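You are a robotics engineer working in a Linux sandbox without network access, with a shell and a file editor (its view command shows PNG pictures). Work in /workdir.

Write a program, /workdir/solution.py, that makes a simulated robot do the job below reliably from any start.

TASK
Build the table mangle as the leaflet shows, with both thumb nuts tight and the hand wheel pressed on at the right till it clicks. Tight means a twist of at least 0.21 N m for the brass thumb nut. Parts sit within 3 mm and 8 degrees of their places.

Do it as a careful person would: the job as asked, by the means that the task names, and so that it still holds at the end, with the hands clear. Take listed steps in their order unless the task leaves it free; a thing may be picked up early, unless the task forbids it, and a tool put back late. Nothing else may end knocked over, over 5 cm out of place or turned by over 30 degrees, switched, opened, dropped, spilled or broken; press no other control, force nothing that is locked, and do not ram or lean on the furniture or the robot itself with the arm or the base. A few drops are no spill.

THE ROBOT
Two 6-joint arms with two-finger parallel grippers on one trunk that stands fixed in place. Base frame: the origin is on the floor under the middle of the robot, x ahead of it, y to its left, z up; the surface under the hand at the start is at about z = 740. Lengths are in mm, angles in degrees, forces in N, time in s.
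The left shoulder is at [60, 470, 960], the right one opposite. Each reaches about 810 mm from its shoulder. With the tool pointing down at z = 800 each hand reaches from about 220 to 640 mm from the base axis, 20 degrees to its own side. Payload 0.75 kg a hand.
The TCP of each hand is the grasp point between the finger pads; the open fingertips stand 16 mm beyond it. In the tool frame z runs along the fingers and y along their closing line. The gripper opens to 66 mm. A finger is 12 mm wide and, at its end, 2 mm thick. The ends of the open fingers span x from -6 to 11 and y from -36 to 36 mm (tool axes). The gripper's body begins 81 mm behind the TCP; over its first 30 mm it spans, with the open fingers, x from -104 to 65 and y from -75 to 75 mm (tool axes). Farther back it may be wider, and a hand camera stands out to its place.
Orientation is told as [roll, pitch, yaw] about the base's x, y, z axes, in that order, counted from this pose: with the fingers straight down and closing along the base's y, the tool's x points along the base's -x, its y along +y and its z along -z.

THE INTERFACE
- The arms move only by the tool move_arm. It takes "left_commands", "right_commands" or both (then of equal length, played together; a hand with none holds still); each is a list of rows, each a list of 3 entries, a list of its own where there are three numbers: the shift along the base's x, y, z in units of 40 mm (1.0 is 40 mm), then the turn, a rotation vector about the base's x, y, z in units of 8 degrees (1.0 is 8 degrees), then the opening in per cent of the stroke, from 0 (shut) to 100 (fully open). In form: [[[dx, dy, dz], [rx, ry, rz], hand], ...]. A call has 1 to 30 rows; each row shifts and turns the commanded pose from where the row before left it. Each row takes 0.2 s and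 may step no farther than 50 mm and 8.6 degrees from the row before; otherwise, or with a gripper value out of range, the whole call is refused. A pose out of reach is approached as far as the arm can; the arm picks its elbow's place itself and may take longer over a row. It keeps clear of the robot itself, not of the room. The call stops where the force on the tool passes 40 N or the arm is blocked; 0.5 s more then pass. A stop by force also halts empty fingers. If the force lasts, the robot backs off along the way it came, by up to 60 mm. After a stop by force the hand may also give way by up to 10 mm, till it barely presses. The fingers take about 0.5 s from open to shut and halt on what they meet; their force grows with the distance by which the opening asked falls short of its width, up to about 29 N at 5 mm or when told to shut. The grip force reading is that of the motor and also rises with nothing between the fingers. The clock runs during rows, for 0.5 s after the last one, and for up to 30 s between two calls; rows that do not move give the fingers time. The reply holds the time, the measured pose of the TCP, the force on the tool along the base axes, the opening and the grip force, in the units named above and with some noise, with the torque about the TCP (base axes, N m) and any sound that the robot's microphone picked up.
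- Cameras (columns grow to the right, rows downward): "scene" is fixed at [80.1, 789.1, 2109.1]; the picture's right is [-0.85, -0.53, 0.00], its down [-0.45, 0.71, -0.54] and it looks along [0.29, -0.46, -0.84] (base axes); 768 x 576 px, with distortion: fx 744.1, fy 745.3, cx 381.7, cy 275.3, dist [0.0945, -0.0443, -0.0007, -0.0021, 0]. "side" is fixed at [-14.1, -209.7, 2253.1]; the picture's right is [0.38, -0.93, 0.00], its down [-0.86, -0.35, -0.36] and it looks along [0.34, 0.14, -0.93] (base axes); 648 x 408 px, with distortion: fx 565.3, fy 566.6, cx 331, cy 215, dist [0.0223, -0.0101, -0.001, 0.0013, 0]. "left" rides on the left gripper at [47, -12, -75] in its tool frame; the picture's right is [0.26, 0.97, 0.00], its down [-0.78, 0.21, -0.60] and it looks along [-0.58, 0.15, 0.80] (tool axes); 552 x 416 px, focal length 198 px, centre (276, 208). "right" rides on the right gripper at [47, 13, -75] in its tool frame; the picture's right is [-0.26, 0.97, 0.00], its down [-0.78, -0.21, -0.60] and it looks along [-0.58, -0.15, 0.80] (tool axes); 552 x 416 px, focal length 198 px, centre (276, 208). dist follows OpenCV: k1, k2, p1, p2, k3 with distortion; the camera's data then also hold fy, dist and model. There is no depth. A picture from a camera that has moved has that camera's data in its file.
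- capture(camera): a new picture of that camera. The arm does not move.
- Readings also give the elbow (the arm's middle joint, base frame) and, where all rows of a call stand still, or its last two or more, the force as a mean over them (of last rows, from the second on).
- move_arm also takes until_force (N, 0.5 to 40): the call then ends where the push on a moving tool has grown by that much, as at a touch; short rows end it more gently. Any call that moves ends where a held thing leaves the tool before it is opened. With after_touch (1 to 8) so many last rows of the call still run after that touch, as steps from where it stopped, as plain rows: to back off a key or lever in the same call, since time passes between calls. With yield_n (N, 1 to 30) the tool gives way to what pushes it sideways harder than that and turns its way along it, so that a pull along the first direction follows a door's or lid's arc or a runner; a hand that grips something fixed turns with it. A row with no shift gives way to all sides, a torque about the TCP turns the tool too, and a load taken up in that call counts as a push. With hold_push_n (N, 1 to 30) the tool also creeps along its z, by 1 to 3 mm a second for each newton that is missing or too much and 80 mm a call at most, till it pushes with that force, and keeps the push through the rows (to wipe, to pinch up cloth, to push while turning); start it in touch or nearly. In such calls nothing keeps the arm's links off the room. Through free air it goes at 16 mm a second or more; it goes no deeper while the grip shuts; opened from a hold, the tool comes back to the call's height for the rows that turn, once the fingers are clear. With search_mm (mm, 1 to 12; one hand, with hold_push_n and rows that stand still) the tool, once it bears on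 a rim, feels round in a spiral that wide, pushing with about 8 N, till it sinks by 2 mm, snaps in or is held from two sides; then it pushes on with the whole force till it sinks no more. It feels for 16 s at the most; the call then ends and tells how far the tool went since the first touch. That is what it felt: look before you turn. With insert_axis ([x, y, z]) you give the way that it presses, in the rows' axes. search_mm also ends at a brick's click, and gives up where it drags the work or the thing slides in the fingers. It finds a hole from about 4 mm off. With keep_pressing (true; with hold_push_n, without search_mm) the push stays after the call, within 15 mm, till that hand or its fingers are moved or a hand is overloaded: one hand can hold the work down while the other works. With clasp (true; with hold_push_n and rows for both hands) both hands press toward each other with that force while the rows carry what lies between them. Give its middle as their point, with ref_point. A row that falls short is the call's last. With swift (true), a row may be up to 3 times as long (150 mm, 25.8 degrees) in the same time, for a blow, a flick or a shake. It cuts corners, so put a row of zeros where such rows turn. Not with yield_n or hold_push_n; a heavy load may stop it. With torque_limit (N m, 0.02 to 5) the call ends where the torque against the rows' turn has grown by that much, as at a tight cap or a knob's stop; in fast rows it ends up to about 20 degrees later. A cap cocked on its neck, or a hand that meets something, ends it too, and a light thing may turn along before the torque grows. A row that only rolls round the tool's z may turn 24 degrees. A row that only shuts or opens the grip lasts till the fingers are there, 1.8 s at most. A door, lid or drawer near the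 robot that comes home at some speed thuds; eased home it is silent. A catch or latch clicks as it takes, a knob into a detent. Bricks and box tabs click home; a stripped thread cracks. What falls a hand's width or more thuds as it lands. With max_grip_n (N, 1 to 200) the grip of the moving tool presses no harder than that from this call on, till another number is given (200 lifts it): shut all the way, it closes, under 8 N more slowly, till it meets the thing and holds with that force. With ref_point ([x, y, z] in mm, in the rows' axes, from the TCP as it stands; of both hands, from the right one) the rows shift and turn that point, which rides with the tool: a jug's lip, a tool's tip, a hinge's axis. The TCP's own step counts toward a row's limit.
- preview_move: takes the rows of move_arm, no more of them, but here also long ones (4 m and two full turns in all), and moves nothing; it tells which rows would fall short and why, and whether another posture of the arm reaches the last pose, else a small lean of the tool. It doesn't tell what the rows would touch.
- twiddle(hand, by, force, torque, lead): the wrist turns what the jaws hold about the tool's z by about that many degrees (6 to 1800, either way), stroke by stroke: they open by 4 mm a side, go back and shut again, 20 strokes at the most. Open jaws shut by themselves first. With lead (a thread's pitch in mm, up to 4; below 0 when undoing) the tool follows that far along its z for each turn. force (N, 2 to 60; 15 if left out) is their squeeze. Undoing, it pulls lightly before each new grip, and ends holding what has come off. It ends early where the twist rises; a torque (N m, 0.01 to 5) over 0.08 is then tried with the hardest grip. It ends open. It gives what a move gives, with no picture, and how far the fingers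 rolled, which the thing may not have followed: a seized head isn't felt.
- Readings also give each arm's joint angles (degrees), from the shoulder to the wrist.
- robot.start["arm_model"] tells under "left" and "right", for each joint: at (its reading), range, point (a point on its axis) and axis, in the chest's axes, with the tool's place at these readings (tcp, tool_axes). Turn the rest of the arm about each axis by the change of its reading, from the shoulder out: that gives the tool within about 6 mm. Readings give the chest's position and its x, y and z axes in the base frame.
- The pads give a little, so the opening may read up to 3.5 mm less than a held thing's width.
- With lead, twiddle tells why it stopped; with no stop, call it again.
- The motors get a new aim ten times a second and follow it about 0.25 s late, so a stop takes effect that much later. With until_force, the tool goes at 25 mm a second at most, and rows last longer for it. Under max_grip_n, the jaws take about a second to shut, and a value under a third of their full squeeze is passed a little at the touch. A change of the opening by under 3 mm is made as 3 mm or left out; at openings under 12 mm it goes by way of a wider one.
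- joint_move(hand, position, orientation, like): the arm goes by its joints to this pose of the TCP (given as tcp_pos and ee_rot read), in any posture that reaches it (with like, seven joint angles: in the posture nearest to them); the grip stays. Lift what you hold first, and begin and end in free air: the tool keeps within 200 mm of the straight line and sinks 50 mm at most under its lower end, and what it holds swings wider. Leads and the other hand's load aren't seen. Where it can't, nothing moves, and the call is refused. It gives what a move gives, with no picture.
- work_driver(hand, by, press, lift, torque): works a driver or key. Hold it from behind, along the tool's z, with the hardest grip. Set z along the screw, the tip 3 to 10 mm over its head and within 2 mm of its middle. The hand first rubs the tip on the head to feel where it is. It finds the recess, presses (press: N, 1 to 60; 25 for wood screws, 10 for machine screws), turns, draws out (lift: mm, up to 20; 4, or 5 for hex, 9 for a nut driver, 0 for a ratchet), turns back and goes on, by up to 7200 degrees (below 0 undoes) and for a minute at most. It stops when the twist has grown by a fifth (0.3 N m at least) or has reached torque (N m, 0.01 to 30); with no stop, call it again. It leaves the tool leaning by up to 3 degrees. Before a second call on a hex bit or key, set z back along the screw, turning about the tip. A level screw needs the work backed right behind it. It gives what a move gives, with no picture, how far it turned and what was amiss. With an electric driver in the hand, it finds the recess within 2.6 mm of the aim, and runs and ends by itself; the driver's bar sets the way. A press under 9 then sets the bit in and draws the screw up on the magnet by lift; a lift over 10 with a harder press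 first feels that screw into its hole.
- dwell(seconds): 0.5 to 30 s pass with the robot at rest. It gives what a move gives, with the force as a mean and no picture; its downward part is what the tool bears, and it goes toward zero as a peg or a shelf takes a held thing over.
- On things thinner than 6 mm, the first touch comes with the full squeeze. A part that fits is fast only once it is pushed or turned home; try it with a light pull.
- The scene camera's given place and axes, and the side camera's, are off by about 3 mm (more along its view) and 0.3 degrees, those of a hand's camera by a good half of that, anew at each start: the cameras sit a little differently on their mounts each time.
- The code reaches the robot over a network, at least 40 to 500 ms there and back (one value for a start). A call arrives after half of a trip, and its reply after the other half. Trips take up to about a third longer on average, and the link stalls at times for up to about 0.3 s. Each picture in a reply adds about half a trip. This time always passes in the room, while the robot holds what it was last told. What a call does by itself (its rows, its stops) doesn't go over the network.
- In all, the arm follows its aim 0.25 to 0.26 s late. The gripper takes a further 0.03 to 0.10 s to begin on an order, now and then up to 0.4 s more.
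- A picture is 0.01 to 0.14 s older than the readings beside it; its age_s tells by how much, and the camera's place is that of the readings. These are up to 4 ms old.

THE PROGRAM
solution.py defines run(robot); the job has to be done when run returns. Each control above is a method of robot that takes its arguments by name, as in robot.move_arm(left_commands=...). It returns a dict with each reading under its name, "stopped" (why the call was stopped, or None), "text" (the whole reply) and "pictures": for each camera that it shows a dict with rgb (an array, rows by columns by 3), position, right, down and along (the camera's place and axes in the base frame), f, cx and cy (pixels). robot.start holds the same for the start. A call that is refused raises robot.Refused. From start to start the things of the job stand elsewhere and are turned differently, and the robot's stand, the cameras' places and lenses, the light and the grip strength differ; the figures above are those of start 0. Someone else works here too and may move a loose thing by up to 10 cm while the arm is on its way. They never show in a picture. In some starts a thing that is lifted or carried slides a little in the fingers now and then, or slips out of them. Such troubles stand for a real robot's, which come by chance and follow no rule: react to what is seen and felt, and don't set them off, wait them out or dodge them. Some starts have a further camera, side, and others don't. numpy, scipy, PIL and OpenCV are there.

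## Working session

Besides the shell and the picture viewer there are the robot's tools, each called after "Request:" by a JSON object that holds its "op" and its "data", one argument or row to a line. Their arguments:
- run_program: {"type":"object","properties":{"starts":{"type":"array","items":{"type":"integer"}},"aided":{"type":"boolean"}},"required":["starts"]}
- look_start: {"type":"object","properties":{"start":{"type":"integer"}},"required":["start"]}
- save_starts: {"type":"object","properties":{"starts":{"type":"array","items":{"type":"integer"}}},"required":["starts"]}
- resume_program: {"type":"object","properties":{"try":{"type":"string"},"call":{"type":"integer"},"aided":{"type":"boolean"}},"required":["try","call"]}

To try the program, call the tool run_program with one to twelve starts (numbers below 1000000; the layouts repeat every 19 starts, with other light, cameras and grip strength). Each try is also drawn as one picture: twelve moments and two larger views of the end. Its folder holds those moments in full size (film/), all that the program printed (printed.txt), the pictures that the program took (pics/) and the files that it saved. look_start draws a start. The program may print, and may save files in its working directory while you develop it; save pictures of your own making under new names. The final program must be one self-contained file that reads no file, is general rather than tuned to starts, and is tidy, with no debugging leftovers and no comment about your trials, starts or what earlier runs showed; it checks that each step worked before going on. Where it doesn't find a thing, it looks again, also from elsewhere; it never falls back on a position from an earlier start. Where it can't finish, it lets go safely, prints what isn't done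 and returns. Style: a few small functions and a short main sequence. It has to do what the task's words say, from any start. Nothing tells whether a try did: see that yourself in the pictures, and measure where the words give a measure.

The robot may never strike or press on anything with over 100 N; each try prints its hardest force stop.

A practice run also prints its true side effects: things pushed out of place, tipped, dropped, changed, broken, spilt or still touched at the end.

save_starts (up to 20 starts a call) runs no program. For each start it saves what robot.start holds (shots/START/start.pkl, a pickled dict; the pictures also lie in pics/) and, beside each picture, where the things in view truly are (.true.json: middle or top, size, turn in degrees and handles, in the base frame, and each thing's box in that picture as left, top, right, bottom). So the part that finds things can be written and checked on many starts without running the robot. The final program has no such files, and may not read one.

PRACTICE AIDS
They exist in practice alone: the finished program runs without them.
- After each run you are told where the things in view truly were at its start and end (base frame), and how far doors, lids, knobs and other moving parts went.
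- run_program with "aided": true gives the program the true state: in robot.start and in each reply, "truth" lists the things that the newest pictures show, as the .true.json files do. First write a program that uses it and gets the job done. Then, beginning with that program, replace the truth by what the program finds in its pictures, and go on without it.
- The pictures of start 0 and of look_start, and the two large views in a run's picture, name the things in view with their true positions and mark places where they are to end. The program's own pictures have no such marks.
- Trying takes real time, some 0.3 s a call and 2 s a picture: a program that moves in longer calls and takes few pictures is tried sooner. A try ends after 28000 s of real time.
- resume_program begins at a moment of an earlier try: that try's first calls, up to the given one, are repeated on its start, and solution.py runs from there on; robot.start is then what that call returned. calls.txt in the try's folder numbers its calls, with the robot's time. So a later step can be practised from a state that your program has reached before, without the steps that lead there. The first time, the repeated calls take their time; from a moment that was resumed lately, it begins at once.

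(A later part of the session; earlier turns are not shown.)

Request:
{"op": "run_program", "data": {
  "starts": [170,171,172,173,174,175,176,177,178,179,180,181]
}}

```text
start 170: the program ran to its end; ended at 2061 s after 1255 calls; force stops 0; side effects: none; picture: runs/077_start170/film.png
truly, at the start (base frame, mm): drip pan middle [408.0, -223.0, 752.0], turned -82.0 degrees; wooden bearing middle [424.0, 240.0, 753.0], turned -126.0 degrees; pressure block middle [384.0, 91.0, 754.0], turned -63.0 degrees; rubber buffer middle [445.0, 48.0, 752.0], turned -88.0 degrees; wooden bearing middle [531.0, 284.0, 753.0], turned -126.0 degrees; pressure block middle [390.0, -10.0, 754.0], turned -99.0 degrees; rubber buffer middle [534.0, -67.0, 752.0], turned -82.0 degrees; grey roller middle [719.0, 390.0, 768.0], turned 172.0 degrees; cream roller middle [637.0, 415.0, 768.0], turned -8.0 degrees; top bar middle [509.0, 468.0, 753.0], turned -76.0 degrees; feed board middle [372.0, 436.0, 746.0], turned -91.0 degrees; brass thumb nut middle [549.0, -126.0, 748.0], turned -79.0 degrees; brass thumb nut middle [625.0, -323.0, 748.0], turned -84.0 degrees; hand wheel middle [610.0, -229.0, 757.0], turned -87.0 degrees
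truly, at the end (base frame, mm): drip pan middle [590.0, 101.0, 764.0], turned -89.0 degrees; wooden bearing middle [590.0, 5.0, 803.0], turned -90.0 degrees; pressure block middle [590.0, 195.0, 876.0], turned -90.0 degrees; rubber buffer middle [589.0, 194.0, 894.0], turned -14.0 degrees; wooden bearing middle [590.0, 196.0, 803.0], turned -90.0 degrees; pressure block middle [590.0, 5.0, 876.0], turned -90.0 degrees; rubber buffer middle [589.0, 4.0, 894.0], turned -98.0 degrees; grey roller middle [590.0, 87.0, 810.0], turned 0.0 degrees; cream roller middle [590.0, 101.0, 850.0], turned 0.0 degrees; top bar middle [590.0, 100.0, 920.0], turned -90.0 degrees; feed board middle [537.0, 99.0, 814.0], turned 90.0 degrees; brass thumb nut middle [570.0, 195.0, 924.0], turned 65.0 degrees; brass thumb nut middle [609.0, 5.0, 924.0], turned -68.0 degrees; hand wheel middle [591.0, -39.0, 810.0], turned -180.0 degrees
the bearing was not where it had been

start 171: the program ran to its end; ended at 2066 s after 1191 calls; force stops 0; side effects: none; picture: runs/077_start171/film.png
truly, at the start (base frame, mm): drip pan middle [410.0, -278.0, 752.0], turned -63.0 degrees; wooden bearing middle [466.0, 154.0, 753.0], turned -93.0 degrees; pressure block middle [441.0, 81.0, 754.0], turned -85.0 degrees; rubber buffer middle [371.0, -65.0, 752.0], turned -70.0 degrees; wooden bearing middle [387.0, 205.0, 753.0], turned -94.0 degrees; pressure block middle [516.0, -77.0, 754.0], turned -74.0 degrees; rubber buffer middle [448.0, 4.0, 752.0], turned -72.0 degrees; grey roller middle [734.0, 416.0, 768.0], turned 153.0 degrees; cream roller middle [665.0, 467.0, 768.0], turned -27.0 degrees; top bar middle [518.0, 349.0, 753.0], turned -110.0 degrees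; feed board middle [396.0, 445.0, 746.0], turned -82.0 degrees; brass thumb nut middle [638.0, -91.0, 748.0], turned -86.0 degrees; brass thumb nut middle [575.0, -332.0, 748.0], turned -111.0 degrees; hand wheel middle [596.0, -219.0, 757.0], turned -101.0 degrees
truly, at the end (base frame, mm): drip pan middle [589.0, 99.0, 764.0], turned -90.0 degrees; wooden bearing middle [590.0, 5.0, 803.0], turned -90.0 degrees; pressure block middle [590.0, 196.0, 876.0], turned -90.0 degrees; rubber buffer middle [591.0, 5.0, 893.0], turned -149.0 degrees; wooden bearing middle [590.0, 196.0, 804.0], turned -90.0 degrees; pressure block middle [590.0, 6.0, 875.0], turned -90.0 degrees; rubber buffer middle [590.0, 196.0, 893.0], turned -47.0 degrees; grey roller middle [591.0, 87.0, 810.0], turned 0.0 degrees; cream roller middle [589.0, 101.0, 849.0], turned 0.0 degrees; top bar middle [590.0, 99.0, 920.0], turned 90.0 degrees; feed board middle [537.0, 99.0, 814.0], turned 90.0 degrees; brass thumb nut middle [571.0, 195.0, 924.0], turned 60.0 degrees; brass thumb nut middle [610.0, 5.0, 924.0], turned -49.0 degrees; hand wheel middle [591.0, -39.0, 809.0], turned -180.0 degrees
the thumb nut was not where it had been

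start 172: the program ran to its end; ended at 1080 s after 673 calls; force stops 0; side effects: none; picture: runs/077_start172/film.png
truly, at the start (base frame, mm): drip pan middle [412.0, -161.0, 752.0], turned -107.0 degrees; wooden bearing middle [413.0, 309.0, 753.0], turned -79.0 degrees; pressure block middle [469.0, 88.0, 754.0], turned -125.0 degrees; rubber buffer middle [412.0, 21.0, 752.0], turned -70.0 degrees; wooden bearing middle [423.0, 239.0, 753.0], turned -70.0 degrees; pressure block middle [463.0, 170.0, 754.0], turned -108.0 degrees; rubber buffer middle [471.0, -40.0, 752.0], turned -72.0 degrees; grey roller middle [694.0, 465.0, 768.0], turned -152.0 degrees; cream roller middle [612.0, 438.0, 768.0], turned 28.0 degrees; top bar middle [491.0, 451.0, 753.0], turned -91.0 degrees; feed board middle [385.0, 477.0, 746.0], turned -81.0 degrees; brass thumb nut middle [562.0, -89.0, 748.0], turned -70.0 degrees; brass thumb nut middle [502.0, -142.0, 748.0], turned -125.0 degrees; hand wheel middle [596.0, -208.0, 757.0], turned -103.0 degrees
truly, at the end (base frame, mm): drip pan middle [589.0, 149.0, 764.0], turned -90.0 degrees; wooden bearing middle [590.0, 245.0, 803.0], turned -90.0 degrees; pressure block middle [590.0, 55.0, 876.0], turned -90.0 degrees; rubber buffer middle [689.0, -156.0, 750.0], turned -143.0 degrees; wooden bearing middle [590.0, 54.0, 803.0], turned -90.0 degrees; pressure block middle [590.0, 245.0, 876.0], turned -90.0 degrees; rubber buffer middle [591.0, 54.0, 894.0], turned -42.0 degrees; grey roller middle [590.0, 135.0, 810.0], turned 0.0 degrees; cream roller middle [590.0, 150.0, 850.0], turned 0.0 degrees; top bar middle [491.0, 451.0, 753.0], turned -91.0 degrees; feed board middle [385.0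, 477.0, 746.0], turned -81.0 degrees; brass thumb nut middle [562.0, -89.0, 748.0], turned -70.0 degrees; brass thumb nut middle [502.0, -142.0, 748.0], turned -125.0 degrees; hand wheel middle [596.0, -208.0, 757.0], turned -103.0 degrees
the left arm was stopped (left hand): the held thing left the tool; the commanded pose is now the measured one
the buffer slipped out of the fingers
no way to bring the buffer to its place
no way to bring the buffer to its place
no way to bring the buffer to its place
no way to bring the buffer to its place
no way to bring the buffer to its place
no way to bring the buffer to its place
no way to bring the buffer to its place
no way to bring the buffer to its place
the buffer is not in its place; not done: buffer, top bar, thumb nut, thumb nut, feed board, hand wheel

start 173: the program ran to its end; ended at 1929 s after 1234 calls; force stops 0; side effects: none; picture: runs/077_start173/film.png
truly, at the start (base frame, mm): drip pan middle [432.0, -233.0, 752.0], turned -96.0 degrees; wooden bearing middle [454.0, 224.0, 753.0], turned -104.0 degrees; pressure block middle [362.0, 75.0, 754.0], turned -111.0 degrees; rubber buffer middle [465.0, -19.0, 752.0], turned -100.0 degrees; wooden bearing middle [424.0, 84.0, 753.0], turned -110.0 degrees; pressure block middle [376.0, 20.0, 754.0], turned -120.0 degrees; rubber buffer middle [407.0, -96.0, 752.0], turned -81.0 degrees; grey roller middle [688.0, 433.0, 768.0], turned 163.0 degrees; cream roller middle [612.0, 472.0, 768.0], turned -17.0 degrees; top bar middle [505.0, 404.0, 753.0], turned -85.0 degrees; feed board middle [386.0, 424.0, 746.0], turned -99.0 degrees; brass thumb nut middle [539.0, -129.0, 748.0], turned -105.0 degrees; brass thumb nut middle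 [543.0, -191.0, 748.0], turned -85.0 degrees; hand wheel middle [631.0, -172.0, 757.0], turned -84.0 degrees
truly, at the end (base frame, mm): drip pan middle [589.0, 99.0, 764.0], turned -90.0 degrees; wooden bearing middle [590.0, 195.0, 803.0], turned -90.0 degrees; pressure block middle [590.0, 194.0, 876.0], turned -90.0 degrees; rubber buffer middle [590.0, 194.0, 894.0], turned -32.0 degrees; wooden bearing middle [590.0, 5.0, 803.0], turned -90.0 degrees; pressure block middle [590.0, 5.0, 876.0], turned 90.0 degrees; rubber buffer middle [592.0, 6.0, 893.0], turned -61.0 degrees; grey roller middle [590.0, 87.0, 810.0], turned 0.0 degrees; cream roller middle [590.0, 101.0, 850.0], turned 0.0 degrees; top bar middle [590.0, 101.0, 920.0], turned -90.0 degrees; feed board middle [538.0, 99.0, 814.0], turned -90.0 degrees; brass thumb nut middle [570.0, 195.0, 924.0], turned 4.0 degrees; brass thumb nut middle [609.0, 5.0, 924.0], turned -114.0 degrees; hand wheel middle [590.0, -40.0, 810.0], turned -180.0 degrees

start 174: the program ran to its end; ended at 2294 s after 1369 calls; force stops 0; side effects: none; picture: runs/077_start174/film.png
truly, at the start (base frame, mm): drip pan middle [434.0, -237.0, 752.0], turned -81.0 degrees; wooden bearing middle [436.0, 214.0, 753.0], turned -76.0 degrees; pressure block middle [388.0, 45.0, 754.0], turned -86.0 degrees; rubber buffer middle [417.0, -58.0, 752.0], turned -101.0 degrees; wooden bearing middle [430.0, 159.0, 753.0], turned -87.0 degrees; pressure block middle [367.0, -26.0, 754.0], turned -89.0 degrees; rubber buffer middle [513.0, -139.0, 752.0], turned -57.0 degrees; grey roller middle [672.0, 431.0, 768.0], turned -166.0 degrees; cream roller middle [586.0, 424.0, 768.0], turned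 14.0 degrees; top bar middle [470.0, 459.0, 753.0], turned -90.0 degrees; feed board middle [377.0, 442.0, 746.0], turned -87.0 degrees; brass thumb nut middle [568.0, -140.0, 748.0], turned -110.0 degrees; brass thumb nut middle [509.0, -253.0, 748.0], turned -90.0 degrees; hand wheel middle [595.0, -234.0, 757.0], turned -81.0 degrees
truly, at the end (base frame, mm): drip pan middle [591.0, 98.0, 764.0], turned -90.0 degrees; pressure block middle [590.0, 195.0, 876.0], turned -90.0 degrees; rubber buffer middle [591.0, 195.0, 894.0], turned -68.0 degrees; wooden bearing middle [590.0, 5.0, 803.0], turned -90.0 degrees; pressure block middle [590.0, 5.0, 876.0], turned -90.0 degrees; rubber buffer middle [590.0, 5.0, 894.0], turned -62.0 degrees; grey roller middle [590.0, 87.0, 810.0], turned 0.0 degrees; cream roller middle [590.0, 101.0, 850.0], turned 0.0 degrees; top bar middle [591.0, 100.0, 920.0], turned -90.0 degrees; feed board middle [538.0, 99.0, 814.0], turned 90.0 degrees; brass thumb nut middle [570.0, 195.0, 924.0], turned -33.0 degrees; brass thumb nut middle [609.0, 5.0, 924.0], turned -160.0 degrees; hand wheel middle [591.0, -39.0, 810.0], turned -180.0 degrees
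the bearing was not where it had been
the right arm was stopped (right hand): the held thing left the tool; the commanded pose is now the measured one
the thumb nut slipped out of the fingers
the thumb nut was not where it had been
the feed board does not sit right

start 175: the program ran to its end; ended at 1729 s after 1091 calls; force stops 0; side effects: none; picture: runs/077_start175/film.png
truly, at the start (base frame, mm): drip pan middle [398.0, -208.0, 752.0], turned -68.0 degrees; wooden bearing middle [470.0, 173.0, 753.0], turned -77.0 degrees; pressure block middle [450.0, 71.0, 754.0], turned -95.0 degrees; rubber buffer middle [392.0, -90.0, 752.0], turned -101.0 degrees; wooden bearing middle [369.0, 100.0, 753.0], turned -67.0 degrees; pressure block middle [474.0, -30.0, 754.0], turned -93.0 degrees; rubber buffer middle [362.0, 10.0, 752.0], turned -76.0 degrees; grey roller middle [727.0, 426.0, 768.0], turned 174.0 degrees; cream roller middle [644.0, 449.0, 768.0], turned -6.0 degrees; top bar middle [476.0, 366.0, 753.0], turned -86.0 degrees; feed board middle [374.0, 428.0, 746.0], turned -93.0 degrees; brass thumb nut middle [602.0, -138.0, 748.0], turned -111.0 degrees; brass thumb nut middle [496.0, -183.0, 748.0], turned -74.0 degrees; hand wheel middle [631.0, -303.0, 757.0], turned -63.0 degrees
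truly, at the end (base frame, mm): drip pan middle [590.0, 98.0, 764.0], turned -91.0 degrees; wooden bearing middle [590.0, 196.0, 803.0], turned -90.0 degrees; pressure block middle [590.0, 195.0, 876.0], turned -90.0 degrees; rubber buffer middle [589.0, 5.0, 894.0], turned -69.0 degrees; wooden bearing middle [590.0, 5.0, 803.0], turned -90.0 degrees; pressure block middle [590.0, 5.0, 876.0], turned -90.0 degrees; rubber buffer middle [588.0, 194.0, 894.0], turned 22.0 degrees; grey roller middle [590.0, 87.0, 810.0], turned 0.0 degrees; cream roller middle [590.0, 101.0, 850.0], turned 0.0 degrees; top bar middle [590.0, 101.0, 920.0], turned -90.0 degrees; feed board middle [537.0, 99.0, 814.0], turned -90.0 degrees; brass thumb nut middle [570.0, 195.0, 924.0], turned 36.0 degrees; brass thumb nut middle [609.0, 5.0, 924.0], turned -115.0 degrees; hand wheel middle [591.0, -39.0, 810.0], turned -180.0 degrees

start 176: the program ran to its end; ended at 2345 s after 1569 calls; force stops 0; side effects: none; picture: runs/077_start176/film.png
truly, at the start (base frame, mm): drip pan middle [433.0, -281.0, 752.0], turned -87.0 degrees; wooden bearing middle [531.0, 242.0, 753.0], turned -123.0 degrees; pressure block middle [485.0, 90.0, 754.0], turned -110.0 degrees; rubber buffer middle [511.0, 14.0, 752.0], turned -110.0 degrees; wooden bearing middle [469.0, 179.0, 753.0], turned -59.0 degrees; pressure block middle [433.0, -43.0, 754.0], turned -124.0 degrees; rubber buffer middle [425.0, 28.0, 752.0], turned -103.0 degrees; grey roller middle [706.0, 375.0, 768.0], turned -172.0 degrees; cream roller middle [620.0, 378.0, 768.0], turned 8.0 degrees; top bar middle [526.0, 425.0, 753.0], turned -85.0 degrees; feed board middle [420.0, 422.0, 746.0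], turned -92.0 degrees; brass thumb nut middle [555.0, -201.0, 748.0], turned -106.0 degrees; brass thumb nut middle [588.0, -280.0, 748.0], turned -86.0 degrees; hand wheel middle [665.0, -178.0, 757.0], turned -66.0 degrees
truly, at the end (base frame, mm): drip pan middle [639.0, 98.0, 764.0], turned -90.0 degrees; wooden bearing middle [640.0, 196.0, 803.0], turned -90.0 degrees; pressure block middle [640.0, 194.0, 876.0], turned -90.0 degrees; rubber buffer middle [640.0, 5.0, 893.0], turned -57.0 degrees; wooden bearing middle [640.0, 6.0, 803.0], turned -90.0 degrees; pressure block middle [640.0, 5.0, 876.0], turned -90.0 degrees; rubber buffer middle [641.0, 195.0, 893.0], turned -67.0 degrees; grey roller middle [641.0, 87.0, 810.0], turned 0.0 degrees; cream roller middle [639.0, 101.0, 850.0], turned 0.0 degrees; top bar middle [640.0, 101.0, 920.0], turned -89.0 degrees; feed board middle [587.0, 99.0, 814.0], turned -90.0 degrees; brass thumb nut middle [620.0, 195.0, 924.0], turned -124.0 degrees; brass thumb nut middle [659.0, 5.0, 924.0], turned -31.0 degrees; hand wheel middle [641.0, -39.0, 810.0], turned -180.0 degrees
the buffer was not where it had been

start 177: the program ran to its end; ended at 2044 s after 1205 calls; force stops 0; side effects: none; picture: runs/077_start177/film.png
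truly, at the start (base frame, mm): drip pan middle [436.0, -271.0, 752.0], turned -80.0 degrees; wooden bearing middle [406.0, 271.0, 753.0], turned -59.0 degrees; pressure block middle [461.0, 168.0, 754.0], turned -83.0 degrees; rubber buffer middle [506.0, -192.0, 752.0], turned -88.0 degrees; wooden bearing middle [389.0, 177.0, 753.0], turned -110.0 degrees; pressure block middle [381.0, 58.0, 754.0], turned -102.0 degrees; rubber buffer middle [475.0, -32.0, 752.0], turned -126.0 degrees; grey roller middle [775.0, 299.0, 768.0], turned -152.0 degrees; cream roller middle [694.0, 271.0, 768.0], turned 28.0 degrees; top bar middle [524.0, 339.0, 753.0], turned -117.0 degrees; feed board middle [372.0, 459.0, 746.0], turned -93.0 degrees; brass thumb nut middle [596.0, -118.0, 748.0], turned -79.0 degrees; brass thumb nut middle [426.0, -145.0, 748.0], turned -70.0 degrees; hand wheel middle [598.0, -295.0, 757.0], turned -108.0 degrees
truly, at the end (base frame, mm): drip pan middle [593.0, 99.0, 766.0], turned -89.0 degrees; wooden bearing middle [590.0, 196.0, 803.0], turned -90.0 degrees; pressure block middle [590.0, 195.0, 876.0], turned -90.0 degrees; rubber buffer middle [590.0, 4.0, 894.0], turned -90.0 degrees; wooden bearing middle [590.0, 5.0, 803.0], turned -89.0 degrees; pressure block middle [590.0, 4.0, 876.0], turned 90.0 degrees; rubber buffer middle [590.0, 196.0, 893.0], turned -62.0 degrees; grey roller middle [590.0, 87.0, 810.0], turned 1.0 degrees; cream roller middle [591.0, 101.0, 850.0], turned 0.0 degrees; top bar middle [590.0, 100.0, 920.0], turned -90.0 degrees; feed board middle [537.0, 99.0, 814.0], turned -90.0 degrees; brass thumb nut middle [570.0, 195.0, 924.0], turned 13.0 degrees; brass thumb nut middle [609.0, 5.0, 924.0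], turned -129.0 degrees; hand wheel middle [591.0, -39.0, 810.0], turned -179.0 degrees
the grey roller was not where it had been
the thumb nut lies otherwise than was thought

start 178: the program ran to its end; ended at 1983 s after 1255 calls; force stops 0; side effects: none; picture: runs/077_start178/film.png
truly, at the start (base frame, mm): drip pan middle [434.0, -296.0, 752.0], turned -84.0 degrees; wooden bearing middle [392.0, 286.0, 753.0], turned -94.0 degrees; pressure block middle [454.0, 86.0, 754.0], turned -107.0 degrees; rubber buffer middle [368.0, -106.0, 752.0], turned -67.0 degrees; wooden bearing middle [412.0, 210.0, 753.0], turned -108.0 degrees; pressure block middle [444.0, -14.0, 754.0], turned -116.0 degrees; rubber buffer middle [429.0, -107.0, 752.0], turned -113.0 degrees; grey roller middle [782.0, 300.0, 768.0], turned 159.0 degrees; cream roller middle [708.0, 343.0, 768.0], turned -21.0 degrees; top bar middle [540.0, 311.0, 753.0], turned -122.0 degrees; feed board middle [393.0, 459.0, 746.0], turned -85.0 degrees; brass thumb nut middle [532.0, -160.0, 748.0], turned -64.0 degrees; brass thumb nut middle [606.0, -300.0, 748.0], turned -74.0 degrees; hand wheel middle [633.0, -205.0, 757.0], turned -66.0 degrees
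truly, at the end (base frame, mm): drip pan middle [589.0, 99.0, 764.0], turned -90.0 degrees; wooden bearing middle [590.0, 195.0, 803.0], turned -90.0 degrees; pressure block middle [590.0, 195.0, 876.0], turned -90.0 degrees; rubber buffer middle [591.0, 194.0, 894.0], turned 12.0 degrees; wooden bearing middle [590.0, 5.0, 803.0], turned -90.0 degrees; pressure block middle [590.0, 5.0, 876.0], turned -90.0 degrees; rubber buffer middle [591.0, 6.0, 894.0], turned 168.0 degrees; grey roller middle [590.0, 87.0, 810.0], turned 0.0 degrees; cream roller middle [590.0, 101.0, 850.0], turned 0.0 degrees; top bar middle [591.0, 100.0, 920.0], turned -90.0 degrees; feed board middle [537.0, 99.0, 814.0], turned -90.0 degrees; brass thumb nut middle [570.0, 195.0, 924.0], turned -56.0 degrees; brass thumb nut middle [609.0, 5.0, 924.0], turned -98.0 degrees; hand wheel middle [590.0, -39.0, 810.0], turned -180.0 degrees
the left arm was stopped in row 9 (left hand): the arm was blocked; the commanded pose is now the measured one

start 179: the program ran to its end; ended at 1845 s after 1183 calls; force stops 1, the hardest at 40 N; side effects: none; picture: runs/077_start179/film.png
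truly, at the start (base frame, mm): drip pan middle [433.0, -221.0, 752.0], turned -102.0 degrees; wooden bearing middle [464.0, 304.0, 753.0], turned -99.0 degrees; pressure block middle [474.0, 86.0, 754.0], turned -73.0 degrees; rubber buffer middle [360.0, -33.0, 752.0], turned -60.0 degrees; wooden bearing middle [410.0, 84.0, 753.0], turned -70.0 degrees; pressure block middle [448.0, -4.0, 754.0], turned -101.0 degrees; rubber buffer middle [549.0, -61.0, 752.0], turned -103.0 degrees; grey roller middle [672.0, 455.0, 768.0], turned -163.0 degrees; cream roller middle [587.0, 444.0, 768.0], turned 17.0 degrees; top bar middle [481.0, 458.0, 753.0], turned -94.0 degrees; feed board middle [389.0, 467.0, 746.0], turned -88.0 degrees; brass thumb nut middle [606.0, -125.0, 748.0], turned -55.0 degrees; brass thumb nut middle [510.0, -163.0, 748.0], turned -86.0 degrees; hand wheel middle [620.0, -290.0, 757.0], turned -113.0 degrees
truly, at the end (base frame, mm): drip pan middle [590.0, 99.0, 764.0], turned 91.0 degrees; wooden bearing middle [590.0, 196.0, 803.0], turned -90.0 degrees; pressure block middle [590.0, 195.0, 876.0], turned -90.0 degrees; rubber buffer middle [590.0, 195.0, 893.0], turned 34.0 degrees; wooden bearing middle [590.0, 5.0, 803.0], turned -89.0 degrees; pressure block middle [590.0, 5.0, 876.0], turned -90.0 degrees; rubber buffer middle [590.0, 5.0, 894.0], turned -120.0 degrees; grey roller middle [590.0, 87.0, 810.0], turned 1.0 degrees; cream roller middle [590.0, 101.0, 850.0], turned 0.0 degrees; top bar middle [589.0, 101.0, 920.0], turned 90.0 degrees; feed board middle [538.0, 99.0, 814.0], turned 90.0 degrees; brass thumb nut middle [571.0, 195.0, 924.0], turned -98.0 degrees; brass thumb nut middle [610.0, 5.0, 924.0], turned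 -40.0 degrees; hand wheel middle [591.0, -39.0, 810.0], turned -179.0 degrees
the top bar has shifted in the fingers
the left arm was stopped in row 5 (left hand): the arm was blocked; the commanded pose is now the measured one
the left arm was stopped in row 5 (left hand): the arm was blocked; the commanded pose is now the measured one
the top bar has shifted in the fingers
the left arm was stopped in row 3 (left hand): the force on the tool passed its limit at 40 N (the readings are from after the stop); the commanded pose is now the measured one
the left arm was stopped in row 5 (left hand): the arm was blocked; the commanded pose is now the measured one
the left arm was stopped in row 1 (left hand): the arm was blocked; the commanded pose is now the measured one
the left arm was stopped in row 3 (left hand): the arm was blocked; the commanded pose is now the measured one
the thumb nut was not where it had been
the right arm was stopped in row 4 (right hand): the held thing left the tool; the commanded pose is now the measured one
the hand wheel slipped out of the fingers

start 180: the program ran to its end; ended at 1942 s after 1198 calls; force stops 0; side effects: none; picture: runs/077_start180/film.png
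truly, at the start (base frame, mm): drip pan middle [406.0, -242.0, 752.0], turned -71.0 degrees; wooden bearing middle [403.0, 238.0, 753.0], turned -113.0 degrees; pressure block middle [461.0, 62.0, 754.0], turned -89.0 degrees; rubber buffer middle [457.0, -19.0, 752.0], turned -68.0 degrees; wooden bearing middle [431.0, 159.0, 753.0], turned -75.0 degrees; pressure block middle [517.0, -56.0, 754.0], turned -103.0 degrees; rubber buffer middle [411.0, 12.0, 752.0], turned -67.0 degrees; grey roller middle [680.0, 407.0, 768.0], turned -161.0 degrees; cream roller middle [595.0, 393.0, 768.0], turned 19.0 degrees; top bar middle [473.0, 403.0, 753.0], turned -93.0 degrees; feed board middle [375.0, 394.0, 746.0], turned -94.0 degrees; brass thumb nut middle [532.0, -196.0, 748.0], turned -61.0 degrees; brass thumb nut middle [573.0, -267.0, 748.0], turned -119.0 degrees; hand wheel middle [673.0, -282.0, 757.0], turned -102.0 degrees
truly, at the end (base frame, mm): drip pan middle [589.0, 99.0, 764.0], turned 90.0 degrees; wooden bearing middle [590.0, 196.0, 803.0], turned -90.0 degrees; pressure block middle [590.0, 195.0, 876.0], turned -90.0 degrees; rubber buffer middle [590.0, 5.0, 893.0], turned -148.0 degrees; wooden bearing middle [590.0, 5.0, 803.0], turned -90.0 degrees; pressure block middle [590.0, 5.0, 876.0], turned -90.0 degrees; rubber buffer middle [591.0, 194.0, 893.0], turned -47.0 degrees; grey roller middle [591.0, 87.0, 810.0], turned 0.0 degrees; cream roller middle [589.0, 101.0, 850.0], turned 0.0 degrees; top bar middle [590.0, 101.0, 920.0], turned -90.0 degrees; feed board middle [537.0, 99.0, 814.0], turned -90.0 degrees; brass thumb nut middle [570.0, 195.0, 924.0], turned -1.0 degrees; brass thumb nut middle [609.0, 5.0, 924.0],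 turned -76.0 degrees; hand wheel middle [591.0, -39.0, 810.0], turned -180.0 degrees

start 181: the program ran to its end; ended at 1852 s after 1159 calls; force stops 0; side effects: none; picture: runs/077_start181/film.png
truly, at the start (base frame, mm): drip pan middle [423.0, -290.0, 752.0], turned -78.0 degrees; wooden bearing middle [384.0, 225.0, 753.0], turned -99.0 degrees; pressure block middle [470.0, 19.0, 754.0], turned -100.0 degrees; rubber buffer middle [521.0, -55.0, 752.0], turned -118.0 degrees; wooden bearing middle [456.0, 261.0, 753.0], turned -63.0 degrees; pressure block middle [389.0, 3.0, 754.0], turned -102.0 degrees; rubber buffer middle [456.0, -120.0, 752.0], turned -74.0 degrees; grey roller middle [649.0, 373.0, 768.0], turned 177.0 degrees; cream roller middle [565.0, 391.0, 768.0], turned -3.0 degrees; top bar middle [472.0, 424.0, 753.0], turned -95.0 degrees; feed board middle [378.0, 383.0, 746.0], turned -91.0 degrees; brass thumb nut middle [428.0, -169.0, 748.0], turned -87.0 degrees; brass thumb nut middle [507.0, -146.0, 748.0], turned -82.0 degrees; hand wheel middle [610.0, -235.0, 757.0], turned -126.0 degrees
truly, at the end (base frame, mm): drip pan middle [589.0, 101.0, 764.0], turned -89.0 degrees; wooden bearing middle [590.0, 5.0, 803.0], turned -90.0 degrees; pressure block middle [590.0, 195.0, 876.0], turned -90.0 degrees; rubber buffer middle [591.0, 194.0, 894.0], turned -86.0 degrees; wooden bearing middle [590.0, 196.0, 803.0], turned -90.0 degrees; pressure block middle [590.0, 5.0, 876.0], turned -90.0 degrees; rubber buffer middle [591.0, 5.0, 893.0], turned -148.0 degrees; grey roller middle [590.0, 87.0, 810.0], turned 0.0 degrees; cream roller middle [589.0, 101.0, 850.0], turned 0.0 degrees;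 top bar middle [591.0, 99.0, 920.0], turned -90.0 degrees; feed board middle [537.0, 99.0, 814.0], turned -90.0 degrees; brass thumb nut middle [609.0, 5.0, 924.0], turned -72.0 degrees; brass thumb nut middle [570.0, 195.0, 924.0], turned 24.0 degrees; hand wheel middle [590.0, -39.0, 810.0], turned 180.0 degrees
```

View /workdir/runs/077_start172/film.png

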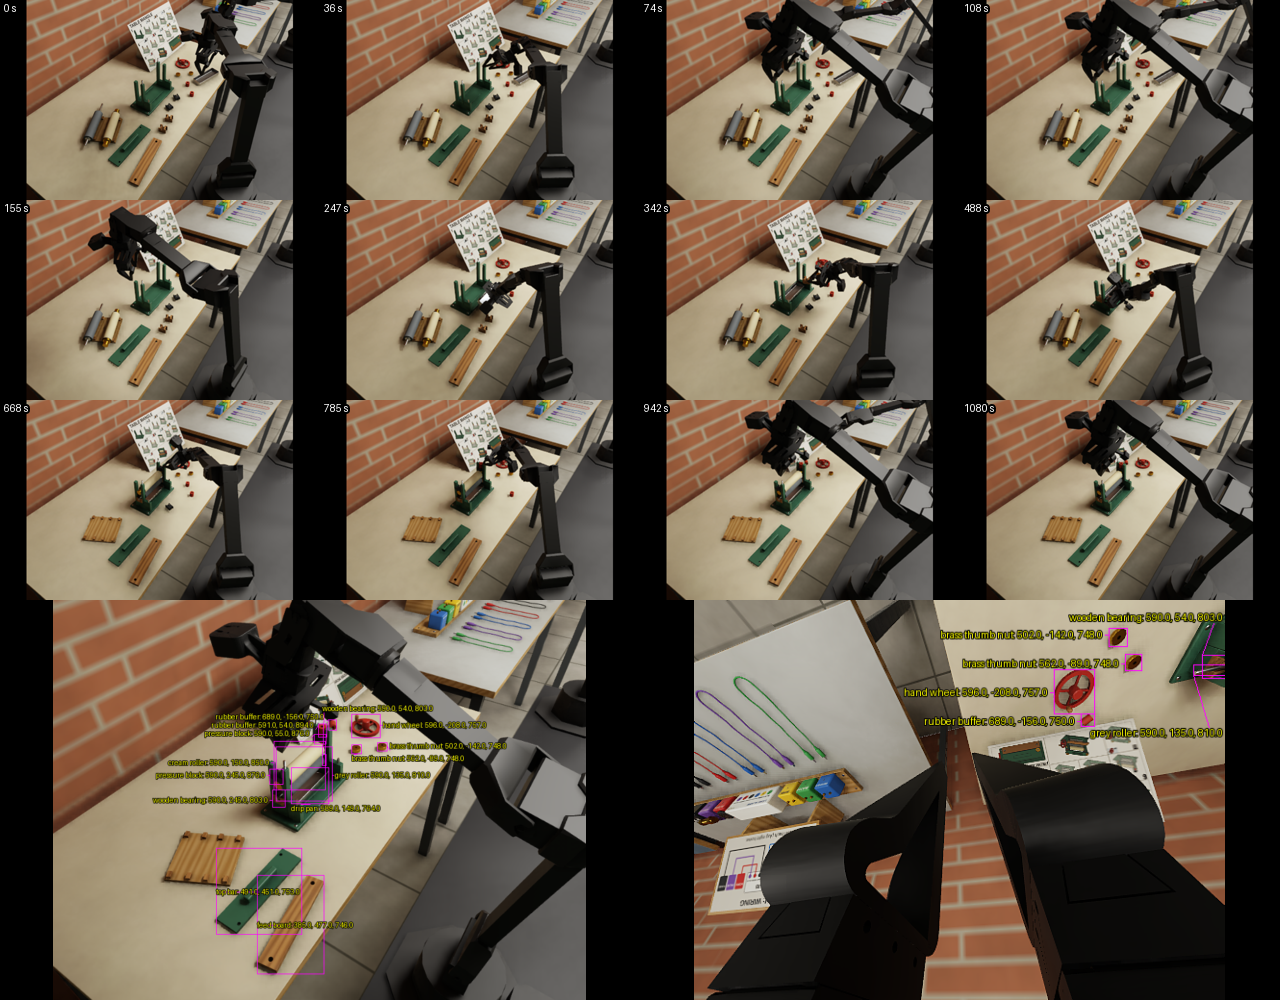

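```bash
cd /workdir && cat src/i_plan.py && grep -n 'unseen\|LEAFLET' src/*.py
```

```text
# ---------------------------------------------------------------- choosing arms and grips

BACK_OFF, WIDE, NARROW = 40, 14, 8  # how far the hand draws back; how far the fingers open to take and to let go
SIGHT_LINE = unit(np.array([-44, 0, 81.0]))  # of a hand camera to a held part; depth along it is seen poorly
Move = collections.namedtuple('Move', 'kind arm grip width bend way cost taker', defaults=[None])


def reach_cost(q):
    least = leeway(q).min(-1)
    return np.where(least > -1.5, 5 / (np.maximum(least, -1.5) + 3) + np.maximum(-least, 0), np.inf)


def lowest(shape, poses):
    """Height of the lowest corner of a shape that is made of boxes, at each of the poses."""
    up = poses[..., 2, :3]
    return poses[..., 2, 3] + (up @ (shape.high + shape.low).T - abs(up) @ (shape.high - shape.low).T).min(-1) / 2


class Moves:
    """All arms, grips and wrist bends with which a part may go along one of the ways, or back along it.

    A cost is a hope until its move has been checked. A hold is the number of an arm and a grip."""

    def __init__(self, kind, cell, part, grips, ways, spare):
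        self.kind, self.arms, self.spare, self.part = kind, list(cell.arms.values()), spare, part
        self.grips, self.widths, grip_costs, self.least_gaps = grips
        self.obstacles = cell.things(part) + [cell.table, PLATFORM] + cell.unseen
        way_costs, self.ways = (np.array(column) for column in zip(*ways))
        ends = self.ways[:, -1] @ self.grips[:, None]
        grip, way = np.nonzero(lowest(PALM['left'], ends) > cell.table.pose[2, 3])
        hopes = np.array([[reach_cost(arm.joints(ends[grip, way], bend)[:, None]) for bend in (1, -1)] for arm in self.arms])
        self.arm, flipped, i = np.nonzero(np.isfinite(hopes))
        self.grip, self.way, self.bend, self.hold = grip[i], way[i], 1 - 2 * flipped, 2 * grip[i] + self.arm
        self.fee = way_costs[self.way] + grip_costs[self.grip] / 2
        if kind == 'put':
            sight = ends[self.grip, self.way, :3, :3] @ SIGHT_LINE
            ahead = unit(self.ways[:, -1, :3, 3] - self.ways[:, -2, :3, 3])[self.way]
            self.fee += 1.2 * norm(np.cross(sight, ahead), axis=1)
            self.fee += 25 * (part.shape is WHEEL) * (self.widths[self.grip] < 20)  # it is pressed on by the hub
        self.cost = self.fee + hopes[np.isfinite(hopes)] + 0.25
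        self.checked = np.zeros(len(self.cost), bool)

    def check(self, chosen):
        for number, arm in enumerate(self.arms):
            i = chosen[self.arm[chosen] == number]
            way, g = self.ways[self.way[i]], self.grip[i]
            tools = np.insert(way, -1, (way[:, -2] + way[:, -1]) / 2, axis=1) @ self.grips[g, None]
            tools = np.concatenate([tools, tools[:, -1:] @ [shift(z=-BACK_OFF * k) for k in (0, 0.5, 1)]], 1)
            q, count = arm.joints(tools, self.bend[i, None]), tools.shape[1]
            opening = np.minimum(self.widths[g, None] + self.spare * (np.arange(count) >= count - 3), STROKE)
            gap = np.where(abs(np.diff(q, axis=1)).max((1, 2)) < 50, 12.0, 0)
            for coarse, k in itertools.product((6, 1), np.roll(range(count), 3)):
                alive = np.flatnonzero(gap > self.least_gaps[g])
                for shape, poses, spacing in arm.pieces(q[alive, k], opening[alive, k]):
                    gap[alive] = np.minimum(gap[alive], gaps(shape, poses, self.obstacles, spacing * coarse, 12))
            strain = arm.strain(q, None if self.kind == 'slide' else self.part).max(1)
            cost = self.fee[i] + reach_cost(q) + 3 / np.maximum(gap, 1) + 2 * np.maximum(strain - MOST_STRAIN + 1, 0)
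            self.cost[i] = np.where((gap > self.least_gaps[g]) & ((strain < MOST_STRAIN) | (self.kind == 'put')), cost, np.inf)
        self.checked[chosen] = True

    def move(self, i):
        g = self.grip[i]
        return Move(self.kind, self.arms[self.arm[i]], self.grips[g], self.widths[g], self.bend[i],
                    self.ways[self.way[i]], self.cost[i])


class Handovers:
    """Pairs of moves with which one arm may pass a part to the other in the air."""

    def __init__(self, cell, part, grips, wishes):
        u = cell.random.uniform
        poses = turn(Y, u(-50, 50, 40)) @ turn(Z, u(0, 360, 40)) @ turn(X, u(-15, 15, 40))
        poses[:, :3, 3] = u([380, -80, 980], [440, 80, 1040], (40, 3))
        self.moves = m = Moves('pass', cell, part, grips, [(0, [pose, pose]) for pose in poses], WIDE)
        pairs, palms = [np.zeros((2, 0), int)], m.grips[m.grip] @ [0, 0, -90, 1]
        for way, arm in itertools.product(range(40), range(2)):
            odds = [np.exp(-m.cost - wish[m.hold]) * (m.way == way) * (m.arm == (arm + k) % 2) for k, wish in enumerate(wishes)]
            if min(map(np.sum, odds)) > 0:
                drawn = np.array([cell.random.choice(len(p), 20000, p=p / p.sum()) for p in odds])
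                apart = norm(palms[drawn[0]] - palms[drawn[1]], axis=1) > 142
                pairs.append(np.unique(drawn[:, apart][:, :600], axis=1))
        self.giver, self.taker = np.hstack(pairs)
        self.cost, self.checked = m.cost[self.giver] + m.cost[self.taker], np.zeros(len(self.giver), bool)

    def check(self, chosen):
        m = self.moves
        for number in range(2):
            i = chosen[m.arm[self.giver[chosen]] == number]
            gap = np.full(len(i), 25.0)
            for backs in ((0, 0), (0, BACK_OFF), (BACK_OFF, 0)):
                alive, pieces = np.flatnonzero(gap > 12), []
                for arm, j, back in zip(np.roll(m.arms, number), (self.giver[i[alive]], self.taker[i[alive]]), backs):
                    q = arm.joints(m.ways[m.way[j], -1] @ m.grips[m.grip[j]] @ shift(z=-back), m.bend[j])
                    gap[alive] *= leeway(q) > 3
                    pieces.append(arm.pieces(np.nan_to_num(q), m.widths[m.grip[j]] + WIDE)[1:])
                for (a, at, spacing), (b, there, _) in itertools.product(*pieces):
                    gap[alive] = np.minimum(gap[alive], gaps(a, inv(there) @ at, [Body(b, np.eye(4))], 3 * spacing, 25))
            self.cost[i] += np.where(gap > 12, 25 / np.maximum(gap, 1) - 1, np.inf)
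        self.checked[chosen] = True

    def move(self, i):
        return self.moves.move(self.giver[i])._replace(taker=self.moves.move(self.taker[i]), cost=self.cost[i])


def least_by(keys, costs, count):
    least = np.full(count, np.inf)
    np.minimum.at(least, keys, costs)
    return least


def cheapest(start, chain, limit):
    """Cost and moves of the cheapest path through the chain, if it is under the limit.

    Each link is a table with the states that its moves lead from and to; start is the cost of each first state."""
    size = len(start) + 1000
    for turn_number in range(40):
        costs = [table.cost + 0.12 * turn_number * ~table.checked + 1e-9 * np.arange(len(table.cost)) for table, _, _ in chain]
        before, after = [start[chain[0][1]]], [0]
        for (_, _, out), (_, into, _), cost in zip(chain, chain[1:], costs):
            before.append(least_by(out, before[-1] + cost, size)[into])
        for (_, into, _), (_, _, out), cost in zip(chain[::-1], chain[-2::-1], costs[::-1]):
            after.insert(0, least_by(into, after[0] + cost, size)[out])
        totals = [sum(terms) for terms in zip(before, costs, after)]
        if totals[0].min(initial=np.inf) > limit + 0.12 * turn_number * len(chain):
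            break
        best = [(table, total.argmin()) for (table, _, _), total in zip(chain, totals)]
        if all(table.checked[i] for table, i in best):
            return totals[0].min(), [table.move(i) for table, i in best]
        for (table, _, _), total in zip(chain, totals):
            i = np.flatnonzero(~table.checked & (total < np.inf))
            table.check(i[np.argsort(total[i])[:int(80 * 1.5 ** min(turn_number, 10))]])
    return np.inf, None


def lifts(poses, turns):
    return [(0, [shift(z=30) @ pose @ T, pose @ T]) for pose in poses for T in turns]


def take_ways(part):
    """Up from where the part lies. One that lies askew may at a cost be gripped as if it were level; the fingers will right it."""
    tilt = Rotation.align_vectors([0, 0, 1], max((part.pose[:3, :3] @ rest[2, :3] for rest in part.rests), key=lambda up: up[2]))[0]
    step, middle = np.r_[0, 0, 0, tilt.as_rotvec(degrees=True)], shift(*part.middle())
    shares = (0, 0.5, 1) if 3 < norm(step) < 22 else (0,)
    return [(8 * share, way) for share in shares
            for _, way in lifts([middle @ pose_of(share * step) @ inv(middle) @ part.pose], part.turns)]


def is_vacant(cell, part, places, keep_free=()):
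    """At which of the poses the part would lie on the table, with room around it."""
    corners = carry(inv(cell.table.pose) @ places, part.shape.corners)
    inside = (corners[..., 0] > TABLE.corners[0, 0] + 3) & (abs(corners[..., 1]) < TABLE.corners[-1, 1] - 60)
    return inside.all(1) & (gaps(part.shape, places, [*cell.things(part), *keep_free], 8, 40) > 25)


def free_places(cell, part, any_side=False):
    """Where the part may lie on the table, upright or on any side, near the front edge; between the arms if there is room."""
    rests = part.rests[1:] if part.shape in ROLLERS else part.rests if any_side else part.rests[:1]
    poses = [turn(Z, yaw) @ rest for rest in rests
             for yaw in range(0, 360 if rest[2, 2] < 0.99 else 1 if part.shape in (NUT, BUFFER) else 180, 20)]
    for xs, ys in ((range(-245, -190, 25), range(-220, 200, 30)), (range(-245, -50, 35), range(-450, 450, 45))):
        places = np.array([cell.table.pose @ shift(x, y) @ pose for x, y, pose in itertools.product(xs, ys, poses)])
        if len(places := places[is_vacant(cell, part, places)]) > 2:
            return cell.random.permutation(places)[:min(10 + 6 * len(poses), 60 * len(rests))]
    raise NoWay(f'there is no room to lay the {part.name} down')


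def route(cell, part, ways):
    """The moves that bring the part to the end of one of the ways: directly, or changing grip on the way."""
    ways, holder = [(cost, np.array(way) @ T) for cost, way in ways for T in part.turns], cell.holder(part)
    grips = part.all_grips()
    start, first, found = np.zeros(2 * len(part.grips)), [], (np.inf, None)
    if holder:
        held, number = [np.array([x]) for x in (inv(part.in_tool), part.held_width, 0, 0.3)], int(holder.hand == 'right')
        put = Moves('put', cell, part, held, ways, NARROW)
        found = cheapest(np.where(np.arange(2) == number, 0, np.inf), [(put, put.hold, put.hold)], 20)
        if found[0] < 6:
            return found[1]
        grips = [np.concatenate(pair) for pair in zip(grips, held)]
        start = np.where(np.arange(len(start) + 2) == len(start) + number, 0, np.inf)
    else:
        take = Moves('take', cell, part, grips, take_ways(part), WIDE)
        first = [(take, take.hold, take.hold)]
    put = Moves('put', cell, part, grips, ways, NARROW)
    last = [(put, put.hold, put.hold)]

    def consider(fee, middle):
        nonlocal found
        cost, moves = cheapest(start + fee, first + middle + last, min(found[0], 40))
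        found = min(found, (cost, moves), key=lambda pair: pair[0])

    def laid(any_side):
        places, turns = free_places(cell, part, any_side), part.turns[::3 if len(part.turns) > 2 else 1]
        lay = Moves('lay', cell, part, grips, lifts(places, turns), WIDE)
        return [(lay, lay.hold, lay.way // len(turns)), (lay, lay.way // len(turns), lay.hold)]

    if not holder:
        consider(0, [])
    if found[0] > 7:
        consider(3, laid(False))
    if found[0] > 10 and part.shape.radius > 60:
        sources = start + (least_by(take.hold, take.cost, len(start)) if first else 0)
        goals = least_by(put.hold, put.cost, len(start))
        for stages in ([sources, goals], [sources, np.zeros(len(start)), goals]):
            if found[0] > 4 + 4 * len(stages):
                tables = [Handovers(cell, part, grips, wishes) for wishes in itertools.pairwise(stages)]
                consider(4 * len(tables), [(h, h.moves.hold[h.giver], h.moves.hold[h.taker]) for h in tables])
    for times in (1, 2, 3):
        if not found[1]:
            consider(3 * times, laid(True) * times)
    if not found[1]:
        raise NoWay(f'no way to bring the {part.name} to its place')
    return found[1]
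src/d_models.py:41:LEAFLET_ZONE = Shape(white=[np.vstack([box(95, 450, -620, 50, 0, 0), box(260, 450, -620, 50, 280, 280)])])
src/h_cell.py:15:        self.parts, self.sightings, self.unseen, self.rest_home = make_parts(), [], [], None
src/h_cell.py:37:        fixed = self.things(arm.load) + [self.table, PLATFORM] + self.unseen
src/h_cell.py:234:        self.unseen = [Body(Shape(any=[box(330, 900, -600, 700, 700, 950), box(720, 999, -600, 700, 700, 1050)]), np.eye(4))]
src/h_cell.py:246:        self.unseen = [Body(shape, self.frame.pose) for shape in (Shape(any=[box(-260, 300, -600, 600, 0, 50)]), LEAFLET_ZONE)]
src/i_plan.py:27:        self.obstacles = cell.things(part) + [cell.table, PLATFORM] + cell.unseen
src/j_find.py:36:    others, fits = cell.things() + [Body(LEAFLET_ZONE, cell.frame.pose)], []
src/j_find.py:102:            cell.unseen = [Body(LEAFLET_ZONE, cell.frame.pose)]
```

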